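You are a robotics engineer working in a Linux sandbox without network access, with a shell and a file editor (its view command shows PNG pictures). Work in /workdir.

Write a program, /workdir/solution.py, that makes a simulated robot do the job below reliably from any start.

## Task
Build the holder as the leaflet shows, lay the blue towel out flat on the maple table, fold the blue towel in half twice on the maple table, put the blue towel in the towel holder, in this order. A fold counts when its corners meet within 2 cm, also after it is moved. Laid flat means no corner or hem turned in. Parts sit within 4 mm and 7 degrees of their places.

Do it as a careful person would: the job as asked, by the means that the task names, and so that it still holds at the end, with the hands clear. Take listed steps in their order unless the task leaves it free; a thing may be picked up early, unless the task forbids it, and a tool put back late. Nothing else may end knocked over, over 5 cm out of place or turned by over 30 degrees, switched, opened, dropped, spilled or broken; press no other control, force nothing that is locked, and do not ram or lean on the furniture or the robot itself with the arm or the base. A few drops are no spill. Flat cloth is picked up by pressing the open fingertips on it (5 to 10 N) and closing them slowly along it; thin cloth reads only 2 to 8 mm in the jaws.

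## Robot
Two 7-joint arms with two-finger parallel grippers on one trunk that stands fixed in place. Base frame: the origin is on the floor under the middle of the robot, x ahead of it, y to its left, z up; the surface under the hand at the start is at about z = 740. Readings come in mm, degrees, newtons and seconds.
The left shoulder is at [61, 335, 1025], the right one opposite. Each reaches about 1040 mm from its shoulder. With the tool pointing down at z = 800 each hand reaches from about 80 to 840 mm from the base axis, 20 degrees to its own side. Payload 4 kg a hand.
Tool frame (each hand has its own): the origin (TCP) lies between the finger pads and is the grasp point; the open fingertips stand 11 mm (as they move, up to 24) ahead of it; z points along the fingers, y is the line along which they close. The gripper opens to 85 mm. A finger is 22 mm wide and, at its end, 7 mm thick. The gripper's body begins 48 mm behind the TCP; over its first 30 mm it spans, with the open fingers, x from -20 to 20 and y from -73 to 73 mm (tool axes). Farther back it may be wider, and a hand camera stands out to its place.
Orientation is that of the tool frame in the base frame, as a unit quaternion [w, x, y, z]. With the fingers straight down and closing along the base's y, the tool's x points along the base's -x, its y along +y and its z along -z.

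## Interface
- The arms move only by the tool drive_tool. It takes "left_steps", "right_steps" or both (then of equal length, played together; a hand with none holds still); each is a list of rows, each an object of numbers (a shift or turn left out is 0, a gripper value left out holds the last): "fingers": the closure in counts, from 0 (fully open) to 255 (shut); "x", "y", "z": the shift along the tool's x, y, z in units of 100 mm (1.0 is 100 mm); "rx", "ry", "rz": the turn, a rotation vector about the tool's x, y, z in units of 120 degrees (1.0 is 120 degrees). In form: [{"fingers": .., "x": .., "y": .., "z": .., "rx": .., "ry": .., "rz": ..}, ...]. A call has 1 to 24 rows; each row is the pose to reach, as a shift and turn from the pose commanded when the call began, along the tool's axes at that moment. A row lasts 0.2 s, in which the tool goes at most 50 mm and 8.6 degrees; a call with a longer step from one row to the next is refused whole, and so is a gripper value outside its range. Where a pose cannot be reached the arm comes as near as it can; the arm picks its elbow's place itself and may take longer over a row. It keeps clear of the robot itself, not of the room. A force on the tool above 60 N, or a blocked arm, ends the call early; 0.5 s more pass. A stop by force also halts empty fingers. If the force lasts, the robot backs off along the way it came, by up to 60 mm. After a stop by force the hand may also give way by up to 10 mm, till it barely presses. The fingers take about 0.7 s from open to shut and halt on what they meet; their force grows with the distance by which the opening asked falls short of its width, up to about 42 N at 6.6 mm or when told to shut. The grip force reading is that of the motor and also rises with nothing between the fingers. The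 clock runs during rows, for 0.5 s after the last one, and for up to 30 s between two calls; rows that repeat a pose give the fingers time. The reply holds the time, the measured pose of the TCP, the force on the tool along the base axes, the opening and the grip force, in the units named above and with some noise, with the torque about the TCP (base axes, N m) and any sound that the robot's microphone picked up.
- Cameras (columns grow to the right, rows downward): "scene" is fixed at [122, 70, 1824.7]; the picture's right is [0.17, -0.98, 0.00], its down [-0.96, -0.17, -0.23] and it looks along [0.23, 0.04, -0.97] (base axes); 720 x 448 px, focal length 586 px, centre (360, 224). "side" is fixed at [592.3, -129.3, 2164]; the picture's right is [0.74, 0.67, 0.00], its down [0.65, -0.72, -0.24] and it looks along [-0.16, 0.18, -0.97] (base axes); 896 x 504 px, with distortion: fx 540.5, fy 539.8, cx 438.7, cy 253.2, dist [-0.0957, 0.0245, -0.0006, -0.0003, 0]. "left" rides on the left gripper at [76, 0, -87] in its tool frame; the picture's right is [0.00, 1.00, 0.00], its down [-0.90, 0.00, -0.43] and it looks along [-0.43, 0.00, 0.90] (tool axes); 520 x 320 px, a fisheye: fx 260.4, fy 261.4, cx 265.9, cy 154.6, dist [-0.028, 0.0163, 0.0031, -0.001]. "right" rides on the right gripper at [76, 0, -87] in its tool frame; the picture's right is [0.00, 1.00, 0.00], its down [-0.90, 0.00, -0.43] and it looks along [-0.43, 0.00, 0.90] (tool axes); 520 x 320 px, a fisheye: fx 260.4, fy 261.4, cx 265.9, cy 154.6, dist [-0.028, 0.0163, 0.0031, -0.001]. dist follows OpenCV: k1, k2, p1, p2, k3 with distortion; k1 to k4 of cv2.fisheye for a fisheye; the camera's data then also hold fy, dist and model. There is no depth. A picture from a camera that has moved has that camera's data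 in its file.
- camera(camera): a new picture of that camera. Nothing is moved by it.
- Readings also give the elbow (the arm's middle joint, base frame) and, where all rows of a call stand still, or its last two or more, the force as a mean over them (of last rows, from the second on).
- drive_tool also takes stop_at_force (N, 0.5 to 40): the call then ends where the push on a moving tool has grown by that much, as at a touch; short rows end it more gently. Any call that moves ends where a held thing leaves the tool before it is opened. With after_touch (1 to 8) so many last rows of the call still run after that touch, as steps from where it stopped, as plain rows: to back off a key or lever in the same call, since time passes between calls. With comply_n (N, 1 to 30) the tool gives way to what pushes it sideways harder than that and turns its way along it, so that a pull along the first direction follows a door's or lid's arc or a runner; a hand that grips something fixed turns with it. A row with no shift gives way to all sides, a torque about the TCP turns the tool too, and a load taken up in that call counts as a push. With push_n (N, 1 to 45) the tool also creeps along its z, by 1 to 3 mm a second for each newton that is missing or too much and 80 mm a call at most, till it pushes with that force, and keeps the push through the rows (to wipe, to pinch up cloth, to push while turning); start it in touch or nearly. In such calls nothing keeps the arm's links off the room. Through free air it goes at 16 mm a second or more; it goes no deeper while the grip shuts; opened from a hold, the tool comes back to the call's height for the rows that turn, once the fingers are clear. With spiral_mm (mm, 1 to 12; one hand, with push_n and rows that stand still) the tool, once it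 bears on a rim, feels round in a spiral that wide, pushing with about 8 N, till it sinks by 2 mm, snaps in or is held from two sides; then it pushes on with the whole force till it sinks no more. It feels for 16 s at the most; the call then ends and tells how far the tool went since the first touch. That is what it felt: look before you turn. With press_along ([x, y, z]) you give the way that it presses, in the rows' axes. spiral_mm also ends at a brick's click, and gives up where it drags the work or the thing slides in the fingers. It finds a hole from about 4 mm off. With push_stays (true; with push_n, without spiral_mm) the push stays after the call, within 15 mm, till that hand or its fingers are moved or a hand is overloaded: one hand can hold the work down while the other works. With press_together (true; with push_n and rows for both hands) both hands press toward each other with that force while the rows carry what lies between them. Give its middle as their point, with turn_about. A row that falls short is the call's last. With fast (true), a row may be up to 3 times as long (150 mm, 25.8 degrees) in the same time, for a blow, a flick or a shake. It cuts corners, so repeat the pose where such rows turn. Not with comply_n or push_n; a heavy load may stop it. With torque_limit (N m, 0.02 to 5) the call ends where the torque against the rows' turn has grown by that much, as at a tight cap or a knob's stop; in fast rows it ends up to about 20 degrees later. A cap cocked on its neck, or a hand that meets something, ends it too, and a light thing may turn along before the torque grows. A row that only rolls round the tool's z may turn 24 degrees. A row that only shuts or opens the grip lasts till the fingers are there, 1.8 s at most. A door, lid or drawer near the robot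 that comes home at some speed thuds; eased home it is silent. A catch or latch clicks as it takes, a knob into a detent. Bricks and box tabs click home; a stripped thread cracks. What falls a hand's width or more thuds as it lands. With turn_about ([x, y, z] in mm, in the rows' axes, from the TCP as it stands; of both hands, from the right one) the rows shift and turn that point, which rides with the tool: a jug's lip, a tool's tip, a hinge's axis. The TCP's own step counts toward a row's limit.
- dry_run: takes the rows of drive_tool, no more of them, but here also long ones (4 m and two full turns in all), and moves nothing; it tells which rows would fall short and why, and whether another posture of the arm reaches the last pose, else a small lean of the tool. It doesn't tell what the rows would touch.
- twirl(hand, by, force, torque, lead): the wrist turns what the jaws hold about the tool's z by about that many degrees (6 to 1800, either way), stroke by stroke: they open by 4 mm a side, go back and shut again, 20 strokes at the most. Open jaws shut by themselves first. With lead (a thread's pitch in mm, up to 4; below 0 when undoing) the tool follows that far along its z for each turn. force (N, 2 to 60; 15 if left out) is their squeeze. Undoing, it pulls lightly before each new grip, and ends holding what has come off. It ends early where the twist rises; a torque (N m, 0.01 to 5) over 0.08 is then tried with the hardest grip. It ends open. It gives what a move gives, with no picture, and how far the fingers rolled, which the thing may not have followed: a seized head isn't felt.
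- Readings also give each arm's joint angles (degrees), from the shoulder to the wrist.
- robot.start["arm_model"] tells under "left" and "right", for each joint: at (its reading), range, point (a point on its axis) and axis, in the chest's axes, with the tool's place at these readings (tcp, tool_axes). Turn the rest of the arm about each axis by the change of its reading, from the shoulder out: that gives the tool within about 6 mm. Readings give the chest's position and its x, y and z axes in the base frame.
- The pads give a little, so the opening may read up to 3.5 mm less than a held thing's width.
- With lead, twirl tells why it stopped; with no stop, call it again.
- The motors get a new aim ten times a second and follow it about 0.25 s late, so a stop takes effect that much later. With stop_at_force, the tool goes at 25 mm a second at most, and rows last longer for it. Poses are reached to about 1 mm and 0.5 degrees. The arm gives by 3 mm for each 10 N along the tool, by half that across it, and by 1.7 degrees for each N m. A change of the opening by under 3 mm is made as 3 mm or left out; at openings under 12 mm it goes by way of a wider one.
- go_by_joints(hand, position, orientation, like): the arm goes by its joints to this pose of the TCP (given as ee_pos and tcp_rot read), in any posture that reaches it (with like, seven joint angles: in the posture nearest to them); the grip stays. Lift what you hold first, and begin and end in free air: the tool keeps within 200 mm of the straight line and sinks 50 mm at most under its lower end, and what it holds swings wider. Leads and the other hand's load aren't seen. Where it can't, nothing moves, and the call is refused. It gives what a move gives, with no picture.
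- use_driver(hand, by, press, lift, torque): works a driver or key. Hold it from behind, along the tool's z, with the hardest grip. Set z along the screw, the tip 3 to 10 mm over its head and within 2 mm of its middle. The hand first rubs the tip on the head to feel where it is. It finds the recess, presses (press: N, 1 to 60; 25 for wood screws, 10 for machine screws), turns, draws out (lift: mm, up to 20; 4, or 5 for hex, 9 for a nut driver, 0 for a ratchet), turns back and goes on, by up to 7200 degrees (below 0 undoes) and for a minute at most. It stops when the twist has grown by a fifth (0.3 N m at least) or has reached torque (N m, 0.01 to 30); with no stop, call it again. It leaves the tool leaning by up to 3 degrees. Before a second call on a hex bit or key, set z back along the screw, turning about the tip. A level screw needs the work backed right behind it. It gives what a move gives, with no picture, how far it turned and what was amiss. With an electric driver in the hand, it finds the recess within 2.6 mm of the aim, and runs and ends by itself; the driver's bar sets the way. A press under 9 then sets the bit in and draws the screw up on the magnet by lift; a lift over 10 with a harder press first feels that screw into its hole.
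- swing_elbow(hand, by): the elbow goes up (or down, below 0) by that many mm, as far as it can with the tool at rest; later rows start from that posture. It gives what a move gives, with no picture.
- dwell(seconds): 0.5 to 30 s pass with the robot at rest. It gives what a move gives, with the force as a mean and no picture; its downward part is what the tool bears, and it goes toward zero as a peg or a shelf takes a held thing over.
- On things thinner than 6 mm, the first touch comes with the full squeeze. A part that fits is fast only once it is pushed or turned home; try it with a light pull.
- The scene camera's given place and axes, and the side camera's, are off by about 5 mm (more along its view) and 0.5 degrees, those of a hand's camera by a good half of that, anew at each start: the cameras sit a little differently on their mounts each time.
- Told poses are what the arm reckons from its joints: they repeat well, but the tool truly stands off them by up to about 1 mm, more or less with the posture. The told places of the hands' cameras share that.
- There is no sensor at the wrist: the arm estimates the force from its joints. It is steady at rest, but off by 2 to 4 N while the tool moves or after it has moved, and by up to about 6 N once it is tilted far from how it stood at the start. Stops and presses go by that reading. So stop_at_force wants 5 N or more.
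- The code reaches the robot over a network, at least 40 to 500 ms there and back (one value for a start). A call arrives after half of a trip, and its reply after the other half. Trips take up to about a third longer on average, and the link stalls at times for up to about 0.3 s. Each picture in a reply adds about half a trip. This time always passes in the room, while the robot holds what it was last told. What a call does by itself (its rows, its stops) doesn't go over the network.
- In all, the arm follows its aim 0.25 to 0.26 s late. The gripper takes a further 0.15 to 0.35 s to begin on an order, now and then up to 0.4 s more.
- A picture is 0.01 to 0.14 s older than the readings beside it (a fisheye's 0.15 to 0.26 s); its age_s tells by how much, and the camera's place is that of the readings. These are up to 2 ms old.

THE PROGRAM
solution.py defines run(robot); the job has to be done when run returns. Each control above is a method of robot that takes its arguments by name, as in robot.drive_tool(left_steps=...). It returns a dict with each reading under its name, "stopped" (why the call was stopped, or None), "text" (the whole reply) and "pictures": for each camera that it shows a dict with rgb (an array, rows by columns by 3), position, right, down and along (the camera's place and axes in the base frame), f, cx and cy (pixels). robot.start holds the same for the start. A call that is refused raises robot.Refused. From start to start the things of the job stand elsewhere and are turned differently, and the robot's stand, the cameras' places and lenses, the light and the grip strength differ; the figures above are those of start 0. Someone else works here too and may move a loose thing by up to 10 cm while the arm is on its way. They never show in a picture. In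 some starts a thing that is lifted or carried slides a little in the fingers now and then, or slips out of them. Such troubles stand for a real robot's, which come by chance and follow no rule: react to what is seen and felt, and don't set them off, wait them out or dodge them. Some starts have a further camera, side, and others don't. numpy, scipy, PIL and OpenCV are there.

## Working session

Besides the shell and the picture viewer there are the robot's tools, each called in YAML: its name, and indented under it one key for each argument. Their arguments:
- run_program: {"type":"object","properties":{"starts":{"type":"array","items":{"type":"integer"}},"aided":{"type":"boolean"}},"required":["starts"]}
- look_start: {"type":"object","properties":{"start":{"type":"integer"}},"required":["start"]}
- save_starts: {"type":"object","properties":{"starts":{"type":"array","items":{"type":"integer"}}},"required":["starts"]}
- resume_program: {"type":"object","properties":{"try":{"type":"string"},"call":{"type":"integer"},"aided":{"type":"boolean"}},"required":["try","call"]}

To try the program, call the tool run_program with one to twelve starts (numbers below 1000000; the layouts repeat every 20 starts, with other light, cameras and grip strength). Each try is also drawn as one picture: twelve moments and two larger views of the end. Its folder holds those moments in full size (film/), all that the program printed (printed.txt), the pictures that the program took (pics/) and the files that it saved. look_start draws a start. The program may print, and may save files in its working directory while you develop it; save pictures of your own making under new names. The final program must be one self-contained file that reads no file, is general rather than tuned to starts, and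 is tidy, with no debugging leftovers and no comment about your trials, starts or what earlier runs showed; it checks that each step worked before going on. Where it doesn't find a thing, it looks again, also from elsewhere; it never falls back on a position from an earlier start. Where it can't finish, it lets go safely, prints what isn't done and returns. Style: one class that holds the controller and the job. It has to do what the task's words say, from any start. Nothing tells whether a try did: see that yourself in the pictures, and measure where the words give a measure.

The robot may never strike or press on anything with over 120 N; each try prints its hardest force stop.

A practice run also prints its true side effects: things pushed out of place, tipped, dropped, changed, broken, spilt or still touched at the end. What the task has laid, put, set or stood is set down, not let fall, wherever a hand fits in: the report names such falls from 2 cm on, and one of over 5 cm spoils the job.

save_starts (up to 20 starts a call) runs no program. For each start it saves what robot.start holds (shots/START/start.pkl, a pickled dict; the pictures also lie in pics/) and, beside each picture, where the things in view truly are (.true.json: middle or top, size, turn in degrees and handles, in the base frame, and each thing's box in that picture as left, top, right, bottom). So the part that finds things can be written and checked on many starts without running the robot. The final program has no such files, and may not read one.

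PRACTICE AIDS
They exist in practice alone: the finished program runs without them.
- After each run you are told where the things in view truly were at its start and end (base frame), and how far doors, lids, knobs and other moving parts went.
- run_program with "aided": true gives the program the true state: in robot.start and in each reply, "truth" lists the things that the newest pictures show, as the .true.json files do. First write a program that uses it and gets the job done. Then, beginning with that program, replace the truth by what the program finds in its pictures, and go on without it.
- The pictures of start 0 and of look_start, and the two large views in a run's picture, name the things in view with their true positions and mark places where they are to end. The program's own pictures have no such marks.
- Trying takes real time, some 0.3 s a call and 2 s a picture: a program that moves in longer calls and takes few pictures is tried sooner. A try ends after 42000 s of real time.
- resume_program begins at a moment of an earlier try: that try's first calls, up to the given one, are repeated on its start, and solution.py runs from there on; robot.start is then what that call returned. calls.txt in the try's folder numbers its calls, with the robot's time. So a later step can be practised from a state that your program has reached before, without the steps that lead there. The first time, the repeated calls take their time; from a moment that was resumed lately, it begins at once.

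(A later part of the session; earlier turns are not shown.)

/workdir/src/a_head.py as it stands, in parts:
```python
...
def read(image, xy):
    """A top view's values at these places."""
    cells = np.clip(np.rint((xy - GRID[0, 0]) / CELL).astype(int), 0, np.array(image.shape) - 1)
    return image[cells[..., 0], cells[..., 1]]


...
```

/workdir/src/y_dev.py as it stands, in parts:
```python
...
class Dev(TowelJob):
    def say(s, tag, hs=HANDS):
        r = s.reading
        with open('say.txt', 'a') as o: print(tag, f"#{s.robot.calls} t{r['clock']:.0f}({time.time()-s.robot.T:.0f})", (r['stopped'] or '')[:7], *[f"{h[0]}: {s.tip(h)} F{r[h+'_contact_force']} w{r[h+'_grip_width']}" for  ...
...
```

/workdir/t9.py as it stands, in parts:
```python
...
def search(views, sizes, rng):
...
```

```bash
cd /workdir; nproc; for s in 451 454 455 445 447; do echo == $s; grep -E "SEE|BEGIN|^[0-9]+ m|gap|SLIP|askew" runs/090_start$s/say.txt | cut -c1-230 | head -34; done
```

```text
2
== 451
SEE p13 stray 39 gaps [39. 13. 36. 13.] sides [163. 237. 110. 226.] mid [384. 159.] | open 0.27 top 811 L 96 171 S 103 196 D 272 68 [[458,46,1],[402,133,1],[352,297,1],[470,141,1]] #28 t53(65) 
BEGIN O #28 t53(65) 
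gap 138 #46 t103(318) stopped l: [ 329.1  153.5 1146.5] F[2.4, 0.0, -0.1] w2.8 r: [ 471.4  153.3 1145.4] F[-3.3, 0.9, 0.0] w2.4
SEE p15 stray 14 gaps [ 0.  1.  3. 14.] sides [219. 385. 235. 389.] mid [410. 149.] | open 0.81 top 767 L 389 346 S 208 204 D 438 403 [[527,-47,1],[322,-10,1],[314,336,1],[518,342,1]] #60 t137(534) 
BEGIN O #60 t137(534) 
gap 298 #69 t159(666)  l: [ 398.9  301.8 1022.4] F[-0.5, -0.9, -0.8] w2.8 r: [ 400.2    4.1 1023. ] F[0.3, 1.0, -0.9] w2.4
SEE p17 stray 17 gaps [17.  4.  3.  5.] sides [272. 391. 275. 393.] mid [392. 156.] | open 0.99 top 757 L 387 373 S 253 266 D 476 444 [[531,-41,1],[279,-20,17],[264,353,11],[530,346,1]] #85 t190(889) 
BEGIN S #85 t190(889) 
SEE p19 stray 6 gaps [6. 3. 2. 5.] sides [273. 390. 275. 393.] mid [392. 156.] | open 0.99 top 759 L 387 383 S 266 266 D 476 460 [[531,-41,1],[266,-30,19],[264,353,11],[530,346,1]] #97 t218(975) 
BEGIN 1 #97 t218(975) 
askew 12 #97 t218(975) 
SEE p21 stray 3 gaps [1. 2. 3. 3.] sides [279. 197. 277. 196.] mid [408. 112.] | open 0.5 top 758 L 3 26 S 260 270 D 272 258 [[547,208,1],[288,191,1],[276,206,18],[545,210,2]] #117 t270(1231) 
BEGIN 2 #117 t270(1231) 
SEE p24 stray 10 gaps [ 5.  0. 10.  3.] sides [199. 139. 199. 140.] mid [429.  91.] | open 0.26 top 762 L 8 18 S 24 7 D 14 22 [[337,163,5],[352,145,8],[336,150,1],[333,156,4]] #138 t319(1536) 
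BEGIN 3 #138 t319(1536) 
SEE p27 stray 5 gaps [4. 2. 5. 4.] sides [199. 139. 199. 146.] mid [433.  92.] | open 0.26 top 763 L 9 20 S 25 8 D 15 22 [[339,166,5],[355,147,6],[336,152,1],[336,158,7]] #159 t360(1753) 
BEGIN 4 #159 t360(1753) 
BEGIN O #159 t360(1753) 
340 m2.58 s0.27 [340. 164.] 1.00 a-50 i40 #159 t360(1753) 
SEE p29 stray 35 gaps [17. 11. 13. 25.] sides [173. 418. 121. 298.] mid [345. 126.] | open 0.44 top 782 L 356 229 S 99 107 D 256 314 [[449,277,1],[487,186,10],[283,83,12],[249,-18,5]] #181 t421(2032) 
BEGIN O #181 t421(2032) 
gap 298 #190 t442(2163)  l: [ 399.3  302.5 1022.2] F[-0.9, -0.5, -2.6] w4.0 r: [ 400.7    5.2 1022.6] F[-0.4, 0.5, -1.1] w3.2
SEE p31 stray 21 gaps [ 5.  4. 21. 16.] sides [122. 365. 102. 394.] mid [295. 129.] | open 0.39 top 785 L 339 347 S 96 103 D 378 333 [[223,307,1],[317,302,18],[370,-41,7],[270,-28,28]] #204 t470(2334) 
BEGIN O #204 t470(2334) 
gap 298 #213 t493(2460)  l: [ 400.3  301.9 1023.1] F[-1.7, -0.4, -1.8] w4.0 r: [ 399.8    4.8 1022.3] F[0.2, 1.9, -1.5] w2.8
SEE p33 stray 38 gaps [5. 9. 3. 8.] sides [141. 294. 106. 367.] mid [305. 157.] | open 0.34 top 781 L 323 329 S 88 100 D 324 301 [[237,322,21],[323,330,6],[290,3,2],[385,35,5]] #226 t518(2613) 
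BEGIN O #226 t518(2613) 
340 m2.35 s0.35 [408.  56.] 1.00 a180 i90 [272. -24.] 0.40 a66 i156 #226 t518(2613) 
SEE p35 stray 15 gaps [15. 10. 13. 10.] sides [146. 399. 121. 357.] mid [358. 109.] | open 0.45 top 772 L 253 335 S 129 33 D 226 365 [[372,182,1],[486,242,14],[288,-28,1],[261,-45,9]] #246 t574(2852) 
BEGIN O #246 t574(2852) 
gap 298 #255 t594(2974)  l: [ 399.4  301.5 1022.1] F[-1.2, -0.2, -1.7] w2.8 r: [ 399.7    3.9 1023. ] F[0.3, 0.3, -1.5] w4.0
SEE p37 stray 27 gaps [27.  4.  9.  8.] sides [173. 396. 232. 358.] mid [476. 115.] | open 0.68 top 766 L 362 349 S 231 7 D 366 349 [[343,270,1],[574,270,16],[486,-67,1],[479,-65,1]] #271 t624(3150) 
BEGIN O #271 t624(3150) 
== 454
SEE p13 stray 36 gaps [36. 15. 36. 13.] sides [162. 238. 110. 224.] mid [384. 160.] | open 0.27 top 811 L 96 171 S 103 196 D 272 68 [[458,46,1],[402,133,1],[352,297,1],[470,141,1]] #28 t48(59) 
BEGIN O #28 t48(59) 
gap 138 #45 t98(283) stopped l: [ 327.6  156.  1146.3] F[2.7, -1.2, 0.2] w3.2 r: [ 469.5  157.  1147. ] F[-2.6, -1.1, 1.1] w3.2
SEE p15 stray 6 gaps [0. 0. 0. 5.] sides [218. 383. 254. 380.] mid [397. 157.] | open 0.84 top 774 L 390 361 S 194 251 D 459 409 [[513,-44,1],[322,-12,1],[269,345,2],[520,346,1]] #59 t129(483) 
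BEGIN O #59 t129(483) 
gap 298 #68 t148(589)  l: [ 400.3  304.4 1022.8] F[-0.3, -2.2, -0.4] w2.8 r: [ 400.1    6.3 1023.9] F[-0.6, -1.3, 0.9] w2.4
SEE p17 stray 13 gaps [13.  1.  1.  6.] sides [271. 388. 275. 391.] mid [393. 160.] | open 0.99 top 751 L 389 382 S 261 266 D 478 456 [[529,-40,1],[269,-22,11],[268,360,9],[534,349,1]] #84 t176(777) 
BEGIN S #84 t176(777) 
SEE p19 stray 6 gaps [5. 1. 2. 6.] sides [271. 388. 275. 392.] mid [393. 160.] | open 0.99 top 750 L 389 389 S 268 266 D 478 466 [[529,-40,1],[261,-29,10],[268,360,9],[534,349,1]] #96 t200(858) 
BEGIN 1 #96 t200(858) 
askew 12 #96 t200(858) 
SEE p21 stray 3 gaps [0. 2. 2. 3.] sides [277. 196. 281. 194.] mid [408. 123.] | open 0.51 top 752 L 3 12 S 275 273 D 273 275 [[547,218,1],[272,214,1],[274,218,12],[547,220,3]] #116 t248(1121) 
BEGIN 2 #116 t248(1121) 
SLIPPED #125 t274(1298)  l: [410.7 206.3 738.7] F[0.1, 0.0, 4.2] w64.8 r: [409.8  42.6 736.6] F[-1.4, -2.1, 5.1] w64.3
SEE p23 stray 5 gaps [4. 2. 2. 5.] sides [278. 194. 277. 198.] mid [413. 124.] | open 0.51 top 751 L 3 12 S 272 270 D 268 274 [[551,220,1],[279,218,1],[283,223,11],[553,218,2]] #135 t289(1344) 
BEGIN 2 #135 t289(1344) 
SLIPPED #145 t317(1552)  l: [418.5 206.6 737.9] F[-0.2, 0.9, 5.1] w64.8 r: [415.7  41.1 736.3] F[-0.8, -1.7, 3.7] w64.3
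SEE p25 stray 6 gaps [3. 2. 2. 6.] sides [278. 193. 279. 197.] mid [418. 125.] | open 0.52 top 751 L 4 15 S 273 269 D 266 276 [[559,216,1],[286,222,1],[294,229,11],[562,213,2]] #155 t331(1594) 
BEGIN 2 #155 t331(1594) 
SLIPPED #164 t352(1724)  l: [427.  207.5 738.3] F[-0.3, -0.4, 6.0] w64.8 r: [416.1  43.4 736.5] F[-0.8, -0.9, 5.9] w64.3
SEE p27 stray 7 gaps [3. 2. 6. 7.] sides [279. 194. 282. 197.] mid [425. 125.] | open 0.51 top 752 L 5 16 S 273 267 D 264 276 [[567,214,1],[294,225,1],[304,232,11],[570,210,2]] #174 t367(1768) 
BEGIN O #174 t367(1768) 
340 m3.44 s0.53 [300. 232.] 1.00 a-55 i35 #174 t367(1768) 
SEE p29 stray 39 gaps [22. 39.  7.  7.] sides [108. 370. 185. 361.] mid [350. 146.] | open 0.47 top 783 L 144 372 S 92 273 D 408 154 [[487,282,13],[395,287,11],[270,-63,3],[449,143,5]] #196 t414(1967) 
BEGIN O #196 t414(1967) 
gap 298 #205 t433(2073)  l: [ 399.9  302.8 1023. ] F[0.3, 0.0, -0.1] w2.4 r: [ 400.1    5.4 1022.6] F[-1.1, -0.8, 0.7] w4.0
SEE p31 stray 185 gaps [185.  35.  25.   6.] sides [196. 366. 197. 335.] mid [447. 166.] | open 0.33 top 774 L 164 352 S 96 227 D 366 126 [[505,327,1],[417,291,13],[548,-36,1],[455,171,1]] #221 t461(2241) 
BEGIN O #221 t461(2241) 
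340 m2.91 s0.32 [356. 288.] 1.00 a-34 i-124 [510. 322.] 0.40 a-126 i-36 #221 t461(2242) 
SLIPPED #232 t488(2357)  l: [382.9 271.6 780. ] F[-0.2, 0.7, 0.4] w8.0 r: [465.5 161.  910.4] F[-1.0, -0.4, 1.6] w48.4
SEE p33 stray 35 gaps [6. 2. 0. 4.] sides [144. 365. 156. 250.] mid [440. 175.] | open 0.37 top 767 L 176 370 S 116 226 D 376 145 [[509,338,1],[399,304,15],[545,-36,1],[455,171,1]] #242 t501(2402) 
BEGIN O #242 t501(2402) 
340 m2.84 s0.35 [344. 294.] 1.00 a-33 i-123 [504. 334.] 0.40 a-121 i-31 #242 t501(2403) 
SLIPPED #253 t531(2549)  l: [368.6 278.5 780.2] F[0.0, -0.8, -0.7] w3.6 r: [460.9 174.5 909.4] F[-0.7, -0.1, 1.0] w48.4
== 455
SEE p13 stray 43 gaps [43. 11. 36. 13.] sides [159. 233. 111. 231.] mid [385. 108.] | open 0.27 top 811 L 96 171 S 103 196 D 272 68 [[458,-4,1],[402,83,1],[352,247,1],[470,91,1]] #28 t48(60) 
BEGIN O #28 t48(60) 
gap 138 #45 t103(350) stopped l: [ 329.2   94.7 1145.8] F[3.3, -1.4, 0.7] w2.8 r: [ 471.3   94.8 1146.7] F[-2.8, -0.2, -0.4] w2.8
SEE p15 stray 9 gaps [3. 1. 3. 8.] sides [221. 392. 223. 383.] mid [406.  93.] | open 0.8 top 783 L 393 343 S 187 202 D 419 411 [[510,-106,1],[326,-75,1],[320,268,1],[521,287,1]] #59 t132(548) 
BEGIN O #59 t132(548) 
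gap 298 #68 t151(658)  l: [ 400.   243.8 1022.2] F[1.9, -1.7, 0.5] w2.4 r: [ 399.6  -54.1 1022.5] F[-1.3, 0.9, -0.5] w2.4
SEE p17 stray 13 gaps [13.  3.  3.  8.] sides [273. 392. 275. 392.] mid [393.  99.] | open 0.99 top 753 L 389 380 S 263 268 D 475 459 [[529,-99,1],[267,-84,11],[265,296,3],[533,290,1]] #84 t178(853) 
BEGIN S #84 t178(853) 
SEE p19 stray 8 gaps [7. 3. 4. 8.] sides [273. 394. 275. 392.] mid [393.  99.] | open 0.99 top 753 L 389 385 S 267 268 D 475 466 [[529,-99,1],[262,-89,9],[265,296,3],[533,290,1]] #96 t203(935) 
BEGIN 1 #96 t203(935) 
askew 12 #96 t203(935) 
SEE p21 stray 4 gaps [0. 0. 4. 4.] sides [279. 197. 278. 194.] mid [411.  73.] | open 0.51 top 753 L 3 6 S 274 273 D 272 275 [[548,168,1],[274,166,1],[276,168,6],[549,170,3]] #116 t257(1229) 
BEGIN 2 #116 t257(1229) 
SLIPPED #125 t284(1441)  l: [413.  156.9 738.3] F[1.3, -0.5, 6.5] w64.0 r: [412.2  -7.4 736.5] F[-0.9, 0.3, 4.8] w64.4
SEE p23 stray 8 gaps [3. 1. 4. 8.] sides [277. 193. 280. 198.] mid [414.  75.] | open 0.51 top 753 L 6 11 S 272 269 D 264 277 [[552,167,1],[280,170,1],[288,176,6],[557,164,2]] #135 t300(1493) 
BEGIN 2 #135 t300(1493) 
SLIPPED #144 t331(1726)  l: [423.3 158.5 738. ] F[1.3, -1.0, 4.8] w64.0 r: [413.   -4.9 736.7] F[-1.2, -0.3, 5.7] w64.8
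SEE p25 stray 8 gaps [6. 6. 0. 8.] sides [275. 192. 274. 194.] mid [420.  77.] | open 0.51 top 770 L 22 32 S 272 221 D 242 251 [[559,173,1],[287,171,1],[317,181,4],[538,179,3]] #154 t346(1776) 
BEGIN 2 #154 t346(1776) 
SEE p28 stray 16 gaps [11.  4. 10. 16.] sides [203. 140. 201. 143.] mid [428.  51.] | open 0.28 top 771 L 9 36 S 41 13 D 21 36 [[317,103,1],[352,122,10],[335,92,1],[325,99,4]] #175 t390(2055) 
BEGIN O #175 t390(2055) 
340 m2.60 s0.28 [320. 102.] 1.00 a-29 i61 #175 t390(2055) 
SEE p30 stray 25 gaps [21. 19.  2.  4.] sides [163. 444. 218. 290.] mid [372. 111.] | open 0.59 top 770 L 376 376 S 241 148 D 250 431 [[347,289,1],[573,207,13],[222,73,1],[245,-73,1]] #197 t441(2288) 
BEGIN O #197 t441(2288) 
gap 298 #206 t460(2373)  l: [ 400.3  243.2 1023.2] F[0.5, -0.4, -0.1] w2.4 r: [ 400.8  -52.8 1022.9] F[-1.8, 1.3, -1.2] w8.0
SEE p32 stray 9 gaps [6. 9. 9. 1.] sides [270. 392. 274. 387.] mid [387.  97.] | open 0.97 top 754 L 383 387 S 262 262 D 471 460 [[276,310,1],[535,273,10],[488,-111,4],[229,-70,1]] #219 t483(2497) 
BEGIN S #219 t483(2497) 
SEE p34 stray 9 gaps [6. 9. 9. 1.] sides [270. 390. 274. 387.] mid [386.  98.] | open 0.97 top 754 L 383 386 S 262 262 D 470 460 [[276,310,1],[535,273,10],[488,-110,3],[229,-70,1]] #231 t505(2566) 
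BEGIN 1 #231 t505(2566) 
askew 12 #231 t505(2566) 
SEE p36 stray 5 gaps [0. 3. 5. 1.] sides [277. 197. 278. 195.] mid [412.  73.] | open 0.5 top 759 L 19 10 S 270 259 D 270 259 [[275,169,19],[545,168,11],[544,167,1],[286,155,13]] #252 t567(2825) 
BEGIN 2 #252 t567(2825) 
SEE p39 stray 6 gaps [5. 2. 3. 6.] sides [196. 139. 198. 140.] mid [429.  55.] | open 0.26 top 760 L 18 14 S 25 2 D 18 15 [[328,105,1],[337,119,19],[336,121,5],[337,120,4]] #273 t611(3072) 
BEGIN 3 #273 t611(3072) 
== 445
SEE p12 stray 41 gaps [41. 12. 31. 14.] sides [160. 230. 114. 230.] mid [384. 158.] | open 0.27 top 811 L 96 171 S 103 196 D 272 68 [[458,46,1],[402,133,1],[352,297,1],[470,141,1]] #26 t49(59) 
BEGIN O #26 t49(59) 
gap 137 #43 t95(248) stopped l: [ 329.4  156.  1145.5] F[2.6, -0.9, -2.9] w2.3 r: [ 470.2  157.4 1146.3] F[-2.3, -0.1, 1.6] w2.3
SEE p14 stray 13 gaps [ 2.  1.  5. 13.] sides [219. 389. 232. 389.] mid [401. 152.] | open 0.81 top 776 L 394 350 S 173 223 D 427 413 [[506,-50,1],[335,-26,1],[297,322,6],[519,344,1]] #57 t130(489) 
BEGIN O #57 t130(489) 
gap 298 #66 t148(605)  l: [ 399.8  304.7 1022.4] F[0.3, -0.4, -0.5] w2.3 r: [ 401.3    7.  1023. ] F[1.3, -0.5, 1.4] w2.3
SEE p16 stray 7 gaps [5. 2. 2. 7.] sides [270. 393. 277. 395.] mid [394. 164.] | open 0.99 top 752 L 392 388 S 272 266 D 474 474 [[536,-32,1],[264,-30,1],[267,358,12],[533,360,1]] #82 t178(809) 
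BEGIN 1 #82 t178(809) 
askew 9 #82 t178(809) 
SEE p18 stray 5 gaps [2. 2. 2. 5.] sides [278. 196. 278. 197.] mid [409. 124.] | open 0.53 top 752 L 4 10 S 273 271 D 271 273 [[549,220,1],[276,218,2],[278,220,12],[549,223,3]] #102 t230(1106) 
BEGIN 2 #102 t230(1106) 
BEGIN O #102 t230(1106) 
SLIPPED #113 t253(1245)  l: [276.7 209.1 741.5] F[1.6, 0.3, 4.3] w52.4 r: [545.7 204.7 740.4] F[-0.7, -0.1, 5.1] w52.7
SEE p20 stray 8 gaps [4. 4. 1. 0.] sides [277. 197. 248. 194.] mid [403. 135.] | open 0.48 top 759 L 4 17 S 239 257 D 257 240 [[523,242,1],[284,227,1],[267,225,2],[523,245,3]] #124 t270(1298) 
BEGIN O #124 t270(1298) 
340 m3.36 s0.49 [270. 226.] 1.00 a-42 i48 #124 t270(1298) 
SEE p22 stray 86 gaps [29. 18. 15. 86.] sides [ 96. 412. 180. 458.] mid [397. 184.] | open 0.48 top 762 L 311 349 S 130 173 D 465 185 [[509,372,1],[405,294,1],[271,-28,1],[298,143,1]] #146 t320(1509) 
BEGIN O #146 t320(1509) 
gap 298 #155 t338(1634)  l: [ 401.8  303.3 1023.6] F[0.4, -0.2, -1.7] w2.0 r: [ 399.8    5.9 1022.7] F[0.9, -1.1, 0.6] w2.3
SEE p24 stray 27 gaps [15.  6. 23. 10.] sides [226. 399. 208. 218.] mid [434. 153.] | open 0.56 top 773 L 361 346 S 199 255 D 373 202 [[511,350,1],[333,260,4],[534,-22,1],[293,62,4]] #171 t369(1814) 
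BEGIN O #171 t369(1814) 
gap 283 #180 t388(1921) stopped l: [ 400.8  297.7 1022.8] F[0.0, -2.9, -0.2] w3.2 r: [ 400.9   11.2 1022.9] F[1.1, 0.9, 1.1] w2.3
SEE p26 stray 37 gaps [11. 12. 37. 17.] sides [287. 326. 220. 390.] mid [378. 149.] | open 0.8 top 778 L 383 352 S 124 267 D 424 394 [[282,349,5],[405,337,1],[536,10,1],[273,-34,2]] #193 t413(2058) 
BEGIN O #193 t413(2058) 
gap 178 #202 t434(2148)  l: [ 311.4  153.2 1146.7] F[2.4, -1.3, -1.4] w2.3 r: [ 487.7  155.4 1145.3] F[-2.7, 0.0, -0.6] w2.3
SEE p28 stray 10 gaps [ 7.  0.  6. 10.] sides [272. 381. 276. 395.] mid [398. 158.] | open 0.98 top 754 L 393 386 S 263 265 D 472 469 [[277,358,2],[540,344,2],[528,-42,1],[263,-35,2]] #217 t467(2307) 
BEGIN S #217 t467(2307) 
SEE p30 stray 6 gaps [6. 1. 6. 5.] sides [271. 380. 277. 396.] mid [398. 158.] | open 0.98 top 754 L 395 386 S 266 265 D 476 469 [[274,360,5],[540,344,2],[528,-42,1],[263,-35,2]] #229 t491(2373) 
BEGIN 1 #229 t491(2373) 
askew 12 #229 t491(2373) 
SEE p32 stray 4 gaps [3. 4. 1. 4.] sides [283. 195. 273. 194.] mid [408. 124.] | open 0.52 top 754 L 5 5 S 266 270 D 269 267 [[276,223,6],[542,222,5],[545,220,1],[275,222,1]] #249 t540(2576) 
BEGIN 2 #249 t540(2576) 
SEE p35 stray 5 gaps [5. 2. 3. 2.] sides [196. 139. 196. 139.] mid [428. 106.] | open 0.26 top 759 L 9 8 S 10 4 D 13 7 [[333,161,1],[330,168,8],[331,174,3],[332,170,2]] #271 t590(2848) 
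BEGIN 3 #271 t590(2848) 
== 447
SEE p13 stray 38 gaps [38. 11. 23. 15.] sides [158. 215. 121. 234.] mid [385. 159.] | open 0.27 top 811 L 96 171 S 103 196 D 272 68 [[458,46,1],[402,133,1],[352,297,1],[470,141,1]] #29 t60(73) 
BEGIN O #29 t60(73) 
gap 139 #46 t99(226) stopped l: [ 327.4  160.3 1145.7] F[2.4, 1.2, -0.6] w2.3 r: [ 470.2  160.8 1145.2] F[-0.8, -1.0, 1.5] w2.3
SEE p15 stray 16 gaps [ 7.  3.  6. 16.] sides [225. 385. 240. 376.] mid [405. 156.] | open 0.82 top 772 L 394 358 S 177 205 D 429 412 [[515,-44,1],[340,-21,2],[315,336,1],[520,350,1]] #60 t132(450) 
BEGIN O #60 t132(450) 
gap 298 #69 t152(566)  l: [ 399.6  309.5 1022.5] F[-0.1, -1.1, -0.7] w2.9 r: [ 400.9   10.8 1022.8] F[-1.0, 0.4, 0.9] w2.9
SEE p17 stray 6 gaps [6. 3. 0. 6.] sides [270. 391. 276. 390.] mid [392. 163.] | open 0.99 top 750 L 393 388 S 270 267 D 477 471 [[530,-37,1],[260,-29,1],[264,359,10],[531,356,1]] #85 t183(787) 
BEGIN 1 #85 t183(787) 
askew 12 #85 t183(787) 
SEE p19 stray 3 gaps [2. 1. 1. 3.] sides [276. 195. 277. 194.] mid [410. 124.] | open 0.51 top 750 L 2 9 S 274 272 D 272 274 [[548,219,1],[274,215,2],[276,218,10],[548,221,2]] #105 t234(1076) 
BEGIN 2 #105 t234(1076) 
SEE p22 stray 9 gaps [4. 0. 9. 4.] sides [194. 135. 200. 143.] mid [431. 104.] | open 0.27 top 761 L 8 9 S 9 11 D 15 10 [[335,175,3],[341,168,1],[338,160,1],[331,168,4]] #126 t279(1370) 
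BEGIN 3 #126 t279(1370) 
SEE p25 stray 6 gaps [2. 2. 6. 1.] sides [196. 138. 197. 143.] mid [430. 104.] | open 0.27 top 761 L 6 6 S 8 8 D 13 7 [[333,175,4],[337,169,1],[335,163,1],[331,169,5]] #147 t318(1580) 
BEGIN 4 #147 t318(1580) 
BEGIN O #147 t318(1580) 
340 m2.45 s0.27 [332. 174.] 1.00 a-45 i45 #147 t318(1580) 
SEE p27 stray 26 gaps [ 1.  3. 19. 13.] sides [ 89. 357. 182. 386.] mid [362. 166.] | open 0.45 top 777 L 343 316 S 194 66 D 281 364 [[332,330,4],[512,258,2],[269,56,1],[261,-5,24]] #169 t372(1818) 
BEGIN O #169 t372(1818) 
gap 298 #178 t391(1924)  l: [ 399.5  309.5 1022.8] F[-0.1, -1.5, -0.7] w2.3 r: [ 399.8   10.8 1023.4] F[0.1, 0.7, -0.2] w4.3
SEE p29 stray 14 gaps [14.  8.  8.  1.] sides [195. 391. 127. 380.] mid [320. 165.] | open 0.56 top 774 L 328 385 S 98 169 D 287 418 [[355,289,1],[332,384,1],[444,16,9],[282,-30,22]] #191 t416(2065) 
BEGIN O #191 t416(2065) 
gap 298 #200 t435(2160)  l: [ 399.9  307.6 1021.9] F[-1.6, -0.5, -0.7] w2.3 r: [ 399.6   10.2 1022. ] F[0.2, 0.4, 1.3] w3.2
SEE p31 stray 13 gaps [12.  1.  4. 13.] sides [250. 361. 284. 392.] mid [396. 164.] | open 0.94 top 763 L 391 373 S 269 223 D 444 463 [[260,342,3],[529,352,1],[516,-20,16],[295,-47,1]] #216 t466(2333) 
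BEGIN S #216 t466(2333) 
SEE p33 stray 12 gaps [12.  1.  3.  8.] sides [255. 363. 283. 391.] mid [395. 164.] | open 0.94 top 764 L 393 373 S 271 231 D 450 464 [[260,349,3],[531,352,1],[517,-20,18],[288,-43,1]] #228 t490(2393) 
BEGIN S #228 t490(2393) 
SEE p35 stray 11 gaps [11.  1.  2.  8.] sides [256. 363. 282. 393.] mid [395. 163.] | open 0.95 top 764 L 395 373 S 271 233 D 450 467 [[260,349,3],[531,352,1],[517,-20,18],[286,-45,1]] #240 t517(2464) 
BEGIN O #240 t517(2464) 
gap 178 #249 t540(2579)  l: [ 312.1  158.6 1145.4] F[1.2, 1.1, -1.5] w2.3 r: [ 488.2  159.3 1146.5] F[-2.7, -0.5, 0.4] w2.3
SEE p37 stray 6 gaps [6. 2. 2. 6.] sides [273. 384. 275. 389.] mid [404. 153.] | open 0.98 top 752 L 385 385 S 270 263 D 466 471 [[267,342,1],[537,348,1],[538,-37,12],[275,-43,1]] #263 t570(2725) 
BEGIN 1 #263 t570(2725) 
```

```bash
cd /workdir; cat > su.py <<'E'
import glob,re,sys
for d in sorted(glob.glob('runs/08[4-9]_*')+glob.glob('runs/09*_*')):
    try: L=open(d+'/say.txt').read().split('\n')
    except: continue
    S=[(i,l) for i,l in enumerate(L) if l.startswith('SEE')]
    for k,(i,l) in enumerate(S):
        nx=L[i+1] if i+1<len(L) else ''
        if nx.startswith('BEGIN S') and k+1<len(S):
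            f=lambda l:(re.search(r'stray (\d+) gaps (\[.*?\])',l).groups(),re.search(r'open (\w+) top (\d+)',l).groups(),[c[2] for c in eval(re.search(r'\[\[.*\]\]',l)[0])])
            try: print(d[5:],f(l),'->',f(S[k+1][1]),L[S[k+1][0]+1][:7])
            except Exception as e: pass
E
python su.py
```

```text
(no output)
```

```bash
cd /workdir; grep -n -A14 "BEGIN 2" runs/090_start454/say.txt | head -30 | cut -c1-220; grep -E "^#(11[7-9]|12[0-5]) " -A0 runs/090_start454/log.txt | cut -c1-700 | head -12; for r in 085 086 087 088 089; do ls -d runs/${r}_* | head -1; cat $(ls -d runs/${r}_* | head -1)/V.txt; echo; done
```

```text
15:BEGIN 2 #116 t248(1121) 
16-centre [409.   25.5] [410.6 220.3] outline [408.6  25.5] [408.1 220.3] ply 2.8 #116 t248(1121) 
17-SLIPPED #125 t274(1298)  l: [410.7 206.3 738.7] F[0.1, 0.0, 4.2] w64.8 r: [409.8  42.6 736.6] F[-1.4, -2.1, 5.1] w64.3
18-SEE p23 stray 5 gaps [4. 2. 2. 5.] sides [278. 194. 277. 198.] mid [413. 124.] | open 0.51 top 751 L 3 12 S 272 270 D 268 274 [[551,220,1],[279,218,1],[283,223,11],[553,218,2]] #135 t289(1344) 
19:BEGIN 2 #135 t289(1344) 
20-centre [414.   26.3] [418.6 222.3] outline [412.6  26.3] [415.1 222.4] ply 2.8 #135 t289(1344) 
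21-SLIPPED #145 t317(1552)  l: [418.5 206.6 737.9] F[-0.2, 0.9, 5.1] w64.8 r: [415.7  41.1 736.3] F[-0.8, -1.7, 3.7] w64.3
22-SEE p25 stray 6 gaps [3. 2. 2. 6.] sides [278. 193. 279. 197.] mid [418. 125.] | open 0.52 top 751 L 4 15 S 273 269 D 266 276 [[559,216,1],[286,222,1],[294,229,11],[562,213,2]] #155 t331(1594) 
23:BEGIN 2 #155 t331(1594) 
24-centre [415.2  27.5] [427.8 222.1] outline [413.6  27.5] [423.4 222.4] ply 2.8 #155 t331(1594) 
25-SLIPPED #164 t352(1724)  l: [427.  207.5 738.3] F[-0.3, -0.4, 6.0] w64.8 r: [416.1  43.4 736.5] F[-0.8, -0.9, 5.9] w64.3
26-SEE p27 stray 7 gaps [3. 2. 6. 7.] sides [279. 194. 282. 197.] mid [425. 125.] | open 0.51 top 752 L 5 16 S 273 267 D 264 276 [[567,214,1],[294,225,1],[304,232,11],[570,210,2]] #174 t367(1768) 
27-BEGIN O #174 t367(1768) 
28-340 m3.44 s0.53 [300. 232.] 1.00 a-55 i35 #174 t367(1768) 
29-SEE p29 stray 39 gaps [22. 39.  7.  7.] sides [108. 370. 185. 361.] mid [350. 146.] | open 0.47 top 783 L 144 372 S 92 273 D 408 154 [[487,282,13],[395,287,11],[270,-63,3],[449,143,5]] #196 t414(1967) 
30-BEGIN O #196 t414(1967) 
31-390.0 m2.95 s0.48 [486. 282.] 1.00 a-145 i-55 [258. -40.] 0.40 a36 i126 #196 t414(1968) 
32-gap 298 #205 t433(2073)  l: [ 399.9  302.8 1023. ] F[0.3, 0.0, -0.1] w2.4 r: [ 400.1    5.4 1022.6] F[-1.1, -0.8, 0.7] w4.0
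33-SEE p31 stray 185 gaps [185.  35.  25.   6.] sides [196. 366. 197. 335.] mid [447. 166.] | open 0.33 top 774 L 164 352 S 96 227 D 366 126 [[505,327,1],[417,291,13],[548,-36,1],[455,171,1]] #221 t461(2241) 
34-BEGIN O #221 t461(2241) 
35-340 m2.91 s0.32 [356. 288.] 1.00 a-34 i-124 [510. 322.] 0.40 a-126 i-36 #221 t461(2242) 
36-SLIPPED #232 t488(2357)  l: [382.9 271.6 780. ] F[-0.2, 0.7, 0.4] w8.0 r: [465.5 161.  910.4] F[-1.0, -0.4, 1.6] w48.4
37-SEE p33 stray 35 gaps [6. 2. 0. 4.] sides [144. 365. 156. 250.] mid [440. 175.] | open 0.37 top 767 L 176 370 S 116 226 D 376 145 [[509,338,1],[399,304,15],[545,-36,1],[455,171,1]] #242 t501(2402) 
#117 play {} clock: 251.7
--
#118 play {} clock: 253.0
--
#119 play {'stop_at_force': 9} clock: 255.5
--
#120 play {'push_n': 7} clock: 256.6
--
#121 play {'push_n': 7} clock: 267.0
--
#122 play {} clock: 268.1
--
runs/085_start341

runs/086_start341

runs/087_start372
(70, 30, 13)
runs/088_start392
(8, 20, 11.5)
runs/089_start412
((3, 5), 30)cat: runs/085_start341/V.txt: No such file or directory
cat: runs/086_start341/V.txt: No such file or directory
```

```bash
cd /workdir; cat > pf.py <<'E'
import glob,re,sys,numpy as np
def calls(d):
    t=open(d+'/log.txt').read(); o={}
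    for b in re.split(r'\n(?=#\d+ )',t):
        n=int(re.match(r'#(\d+)',b)[1]); r={'head':b.split('\n')[0]}
        for l in b.split('\n')[1:]:
            m=re.match(r'(\w[\w ]*): (\[.*\]|-?[\d.]+)$',l)
            if m:
                try: r[m[1]]=eval(m[2])
                except: pass
        o[n]=r
    return o
from scipy.spatial.transform import Rotation as Ro
tip=lambda r,h:np.array(r[h+'_ee_pos'])+24*Ro.from_quat(np.roll(r[h+'_tcp_rot'],-1)).as_matrix()[:,2]
if __name__=='__main__':
  for d in sorted(sum([glob.glob(f'runs/{int(r):03d}_*') for r in sys.argv[1:]],[])):
    try: L=open(d+'/say.txt').read().split('\n')
    except: continue
    C=calls(d); S=0
    for i,l in enumerate(L):
        S+=l.startswith('BEGIN S')
        if l.startswith('BEGIN 2') and not L[i+1].startswith('BEGIN'):
            n=int(re.search(r'#(\d+)',l)[1]); m=re.search(r'\[\[.*\]\]',L[i-1])
            if not m: continue
            c=np.array(eval(m[0]),float)
            ks=[k for k in range(n+1,n+10) if k in C and 'push_n' in C[k]['head']]
            if len(ks)<2: continue
            a,b,e=C[ks[0]],C[ks[1]],C[ks[1]+1]; p=tip(a,'left')
            hem=lambda i,j:np.interp(p[0],sorted([c[i,0],c[j,0]]),[c[i,1],c[j,1]][::1 if c[i,0]<c[j,0] else -1])
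            ce=re.search(r'centre \[(.*?)\] \[(.*?)\].*ply ([\d.]+)',L[i+1])
            oy=float(ce[2].split()[1]) if ce else 0
            print(d[5:8],d[-3:],'S'*S,f"lo{hem(0,1)-p[1]:.1f} up{hem(3,2)-p[1]:.1f} seen{oy-p[1]:.1f} dx{p[0]-c[:,0].mean():.1f} z{p[2]:.1f} z2{tip(b,'left')[2]:.1f} F{a['left_contact_force']} {b['left_contact_force']} t{b['clock']-a['clock']:.1f} w{e['left_grip_width']}/{e['right_grip_width']} f{e['left_finger_force']} ply{ce and ce[3]}", c[:,2].astype(int))
E
python pf.py 85 86 87 88 89 90 | cut -c1-200
```

```text
Traceback (most recent call last):
  File "/workdir/pf.py", line 28, in <module>
    a,b,e=C[ks[0]],C[ks[1]],C[ks[1]+1]; p=tip(a,'left')
                            ~^^^^^^^^^
KeyError: 325
```

```bash
cd /workdir; sed -i 's/if len(ks)<2: continue/if len(ks)<2 or ks[1]+1 not in C: continue/' pf.py; python pf.py 85 86 87 88 89 90 | cut -c1-200
```

```text
Traceback (most recent call last):
  File "/workdir/pf.py", line 32, in <module>
    print(d[5:8],d[-3:],'S'*S,f"lo{hem(0,1)-p[1]:.1f} up{hem(3,2)-p[1]:.1f} seen{oy-p[1]:.1f} dx{p[0]-c[:,0].mean():.1f} z{p[2]:.1f} z2{tip(b,'left')[2]:.1f} F{a['left_contact_force']} {b['left_contact_force']} t{b['clock']-a['clock']:.1f} w{e['left_grip_width']}/{e['right_grip_width']} f{e['left_finger_force']} ply{ce and ce[3]}", c[:,2].astype(int))
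                                                                                                                                                                                                                     ~^^^^^^^^^
KeyError: 'clock'
```

```bash
cd /workdir; sed -i "s/ t{b\['clock'\]-a\['clock'\]:.1f}//" pf.py; python pf.py 85 86 87 88 89 90 | cut -c1-200
```

```text
088 392  lo9.2 up11.7 seen-198.3 dx0.5 z742.1 z2744.6 F[0.3, 0.8, 7.0] [0.6, 0.5, 7.1] w6.3/4.5 f9.0 plyNone [1 2 7 3]
088 393  lo8.7 up10.2 seen-312.8 dx-0.8 z741.2 z2743.8 F[-0.7, 3.3, 4.8] [-1.5, 1.0, 5.6] w5.5/4.0 f18.6 plyNone [1 2 8 3]
088 394  lo8.7 up9.7 seen-207.2 dx0.5 z743.9 z2746.2 F[-0.5, 2.2, 6.9] [0.3, 0.6, 7.1] w5.2/3.5 f20.9 plyNone [1 5 9 3]
088 395  lo-8.3 up-6.8 seen-176.3 dx1.3 z740.1 z2742.9 F[-1.1, 1.6, 7.3] [-2.0, -2.2, 6.7] w2.5/3.6 f12.1 plyNone [ 1  2 13  3]
088 396  lo9.1 up13.1 seen-229.9 dx-0.8 z742.1 z2744.6 F[2.5, 2.0, 6.4] [3.1, 0.8, 7.3] w6.0/3.6 f12.0 plyNone [1 6 9 2]
088 397  lo9.3 up10.8 seen-280.2 dx1.3 z741.4 z2744.3 F[-2.6, 0.5, 7.0] [-2.3, -1.5, 7.5] w5.1/3.7 f30.1 plyNone [1 3 8 3]
088 398  lo11.9 up11.8 seen-185.6 dx-0.9 z743.8 z2746.5 F[-1.6, -3.7, 8.4] [-0.6, -7.5, 9.9] w2.9/3.6 f22.8 plyNone [ 1  1 14  3]
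088 399  lo-7.8 up-6.8 seen-267.8 dx0.2 z740.6 z2742.8 F[-0.4, -1.8, 5.9] [-0.6, 0.1, 7.9] w3.9/3.6 f30.3 plyNone [1 1 7 2]
088 400  lo9.5 up11.1 seen-222.4 dx-0.1 z742.1 z2744.7 F[0.5, -0.5, 8.4] [-0.9, 0.0, 6.0] w4.7/4.0 f37.7 plyNone [1 1 8 3]
088 401  lo7.4 up8.4 seen-233.1 dx-1.1 z740.9 z2743.5 F[1.2, 0.8, 6.6] [1.1, 1.4, 8.3] w6.1/3.4 f19.6 plyNone [1 3 8 3]
088 402  lo6.1 up9.6 seen-225.9 dx-1.6 z743.9 z2746.0 F[3.0, 0.2, 7.6] [2.1, -1.0, 7.8] w5.0/4.0 f27.7 plyNone [ 1 10 13  2]
089 412 S lo7.6 up10.1 seen11.9 dx2.6 z741.9 z2744.7 F[-3.0, 1.9, 7.1] [-2.5, 0.8, 7.0] w4.5/3.6 f28.1 ply2.7 [1 2 6 3]
089 413  lo9.1 up11.1 seen11.5 dx1.6 z742.6 z2745.0 F[-1.0, 2.1, 7.8] [-1.6, 0.6, 7.0] w2.4/5.7 f26.5 ply2.7 [1 3 6 2]
089 413 S lo7.5 up12.0 seen11.6 dx-2.8 z742.6 z2744.8 F[-2.3, -1.1, 5.5] [-0.5, 0.9, 8.5] w2.7/3.5 f5.1 ply2.7 [1 2 4 1]
089 414  lo8.4 up11.4 seen12.4 dx3.1 z741.3 z2744.4 F[0.9, 0.4, 6.6] [-1.8, 0.6, 8.7] w4.4/3.2 f34.0 ply2.4 [1 3 8 3]
089 415  lo9.7 up10.2 seen12.3 dx6.7 z742.6 z2748.5 F[-2.4, 1.8, 6.4] [-0.8, -0.5, 7.7] w2.9/2.9 f40.2 ply2.3 [1 4 4 3]
089 416  lo11.1 up12.1 seen12.5 dx4.7 z742.0 z2744.7 F[-1.2, 2.2, 5.8] [-0.5, -0.7, 7.8] w2.4/2.4 f26.4 ply2.9 [2 1 5 4]
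089 417  lo11.1 up13.6 seen12.1 dx-0.5 z742.1 z2745.5 F[-3.0, 0.8, 6.5] [-1.7, 0.8, 7.4] w4.5/3.6 f33.5 ply2.8 [ 1  4 10  3]
089 418  lo10.1 up12.1 seen12.7 dx3.1 z742.4 z2744.9 F[-0.6, -0.2, 6.3] [-1.3, -2.1, 6.7] w6.8/4.0 f11.7 ply2.8 [1 2 8 2]
089 420 SS lo8.2 up7.7 seen10.4 dx5.6 z742.4 z2744.7 F[-1.5, 1.4, 6.0] [-2.7, -0.6, 8.6] w2.8/3.9 f7.9 ply2.8 [4 1 3 6]
089 421 S lo9.7 up12.2 seen12.3 dx-2.1 z742.3 z2744.6 F[-0.5, 1.5, 5.9] [-2.9, -0.4, 6.4] w4.3/3.6 f29.7 ply2.3 [1 3 5 4]
089 422  lo7.8 up8.8 seen11.8 dx2.9 z741.5 z2744.5 F[-2.1, -1.1, 9.4] [-2.6, -1.0, 7.0] w5.6/4.0 f15.5 ply2.9 [1 2 8 3]
089 423  lo7.2 up8.1 seen11.6 dx5.7 z742.1 z2744.4 F[-0.7, 1.2, 6.2] [0.3, -0.8, 5.9] w3.5/3.5 f8.8 ply2.9 [1 2 5 3]
090 444  lo8.6 up9.2 seen12.5 dx0.6 z741.5 z2744.4 F[-1.5, 2.6, 5.9] [0.3, 0.6, 6.8] w6.5/4.0 f15.5 ply2.5 [ 1  2 11  3]
090 445  lo8.8 up10.9 seen-209.4 dx-107.5 z741.3 z2742.6 F[0.3, 0.2, 9.0] [-2.7, -1.2, 10.0] w19.3/19.6 f0.1 plyNone [ 1  2 12  3]
090 445 S lo13.1 up11.6 seen12.2 dx2.6 z741.4 z2744.1 F[-0.3, -0.4, 9.2] [0.1, -2.3, 7.8] w5.6/4.0 f23.8 ply2.3 [6 5 1 1]
090 446  lo8.1 up10.6 seen11.8 dx-0.6 z741.8 z2744.4 F[-3.6, 1.3, 6.9] [-0.7, 2.7, 4.4] w5.1/4.0 f28.9 ply2.9 [1 2 6 2]
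090 447  lo9.9 up12.4 seen13.5 dx-0.9 z742.6 z2745.3 F[-1.0, 0.7, 9.1] [1.1, -0.4, 7.1] w5.6/4.0 f20.7 ply2.3 [ 1  2 10  2]
090 448  lo8.4 up11.3 seen12.6 dx1.0 z742.4 z2745.0 F[1.4, 1.7, 5.4] [1.1, 2.3, 8.6] w6.0/3.1 f9.2 ply2.9 [1 2 7 3]
090 449  lo8.5 up12.2 seen-211.3 dx-106.2 z741.5 z2742.7 F[-0.7, 2.5, 7.5] [0.5, -0.1, 10.2] w18.7/19.0 f0.1 plyNone [ 1  8 11  2]
090 450  lo11.3 up13.8 seen12.6 dx2.2 z742.3 z2745.2 F[-0.4, 2.2, 5.4] [1.4, 0.0, 8.0] w5.4/4.1 f25.9 ply2.7 [1 2 7 2]
090 451 S lo0.1 up9.0 seen11.9 dx-3.4 z743.1 z2744.6 F[-1.5, -0.4, 8.7] [-0.2, 1.0, 9.4] w6.4/4.4 f10.2 ply2.8 [ 1  1 18  2]
090 452  lo9.3 up12.2 seen12.9 dx0.5 z742.1 z2745.0 F[1.8, -0.7, 6.9] [0.0, 0.3, 5.9] w5.2/4.4 f37.0 ply2.3 [1 2 9 3]
090 453  lo10.3 up13.2 seen-309.9 dx-105.8 z743.1 z2744.0 F[-1.1, -4.0, 9.7] [-5.1, -0.9, 7.7] w18.4/18.4 f0.0 plyNone [ 1  3 11  3]
090 453  lo8.2 up10.7 seen11.8 dx2.1 z741.7 z2744.3 F[-2.0, 0.4, 6.7] [0.1, 0.7, 7.3] w4.8/3.2 f26.5 ply2.4 [1 3 8 2]
090 454 S lo8.1 up11.1 seen12.4 dx0.8 z741.9 z2744.7 F[1.0, 0.1, 6.7] [0.6, 0.5, 6.4] w2.8/3.6 f5.9 ply2.8 [ 1  1 12  3]
090 454 S lo9.9 up11.3 seen13.1 dx1.6 z741.7 z2744.6 F[-0.6, -0.7, 6.4] [-0.7, 0.1, 2.5] w3.2/4.0 f5.9 ply2.8 [ 1  1 11  2]
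090 454 S lo9.9 up12.1 seen13.1 dx2.2 z742.2 z2744.7 F[0.6, 0.4, 8.5] [-1.4, -0.3, 6.9] w2.4/5.2 f24.6 ply2.8 [ 1  1 11  2]
090 455 S lo9.0 up11.0 seen12.7 dx0.7 z741.9 z2744.8 F[1.1, -0.8, 6.6] [-0.4, -1.4, 8.3] w2.8/3.1 f9.7 ply2.8 [1 1 6 3]
090 455 S lo8.0 up9.5 seen12.0 dx4.2 z741.7 z2744.5 F[1.2, 0.0, 8.3] [0.6, -1.0, 7.5] w2.8/3.5 f8.3 ply2.8 [1 1 6 2]
090 455 S lo13.2 up21.0 seen14.5 dx11.0 z742.1 z2744.2 F[0.1, -0.8, 8.4] [2.0, -1.7, 7.6] w3.8/3.8 f8.6 ply2.8 [1 1 4 3]
090 455 SS lo10.0 up2.5 seen13.0 dx1.8 z741.9 z2744.9 F[0.3, 0.4, 6.8] [0.4, -1.8, 7.7] w3.8/4.9 f7.8 ply2.8 [19 11  1 13]
```

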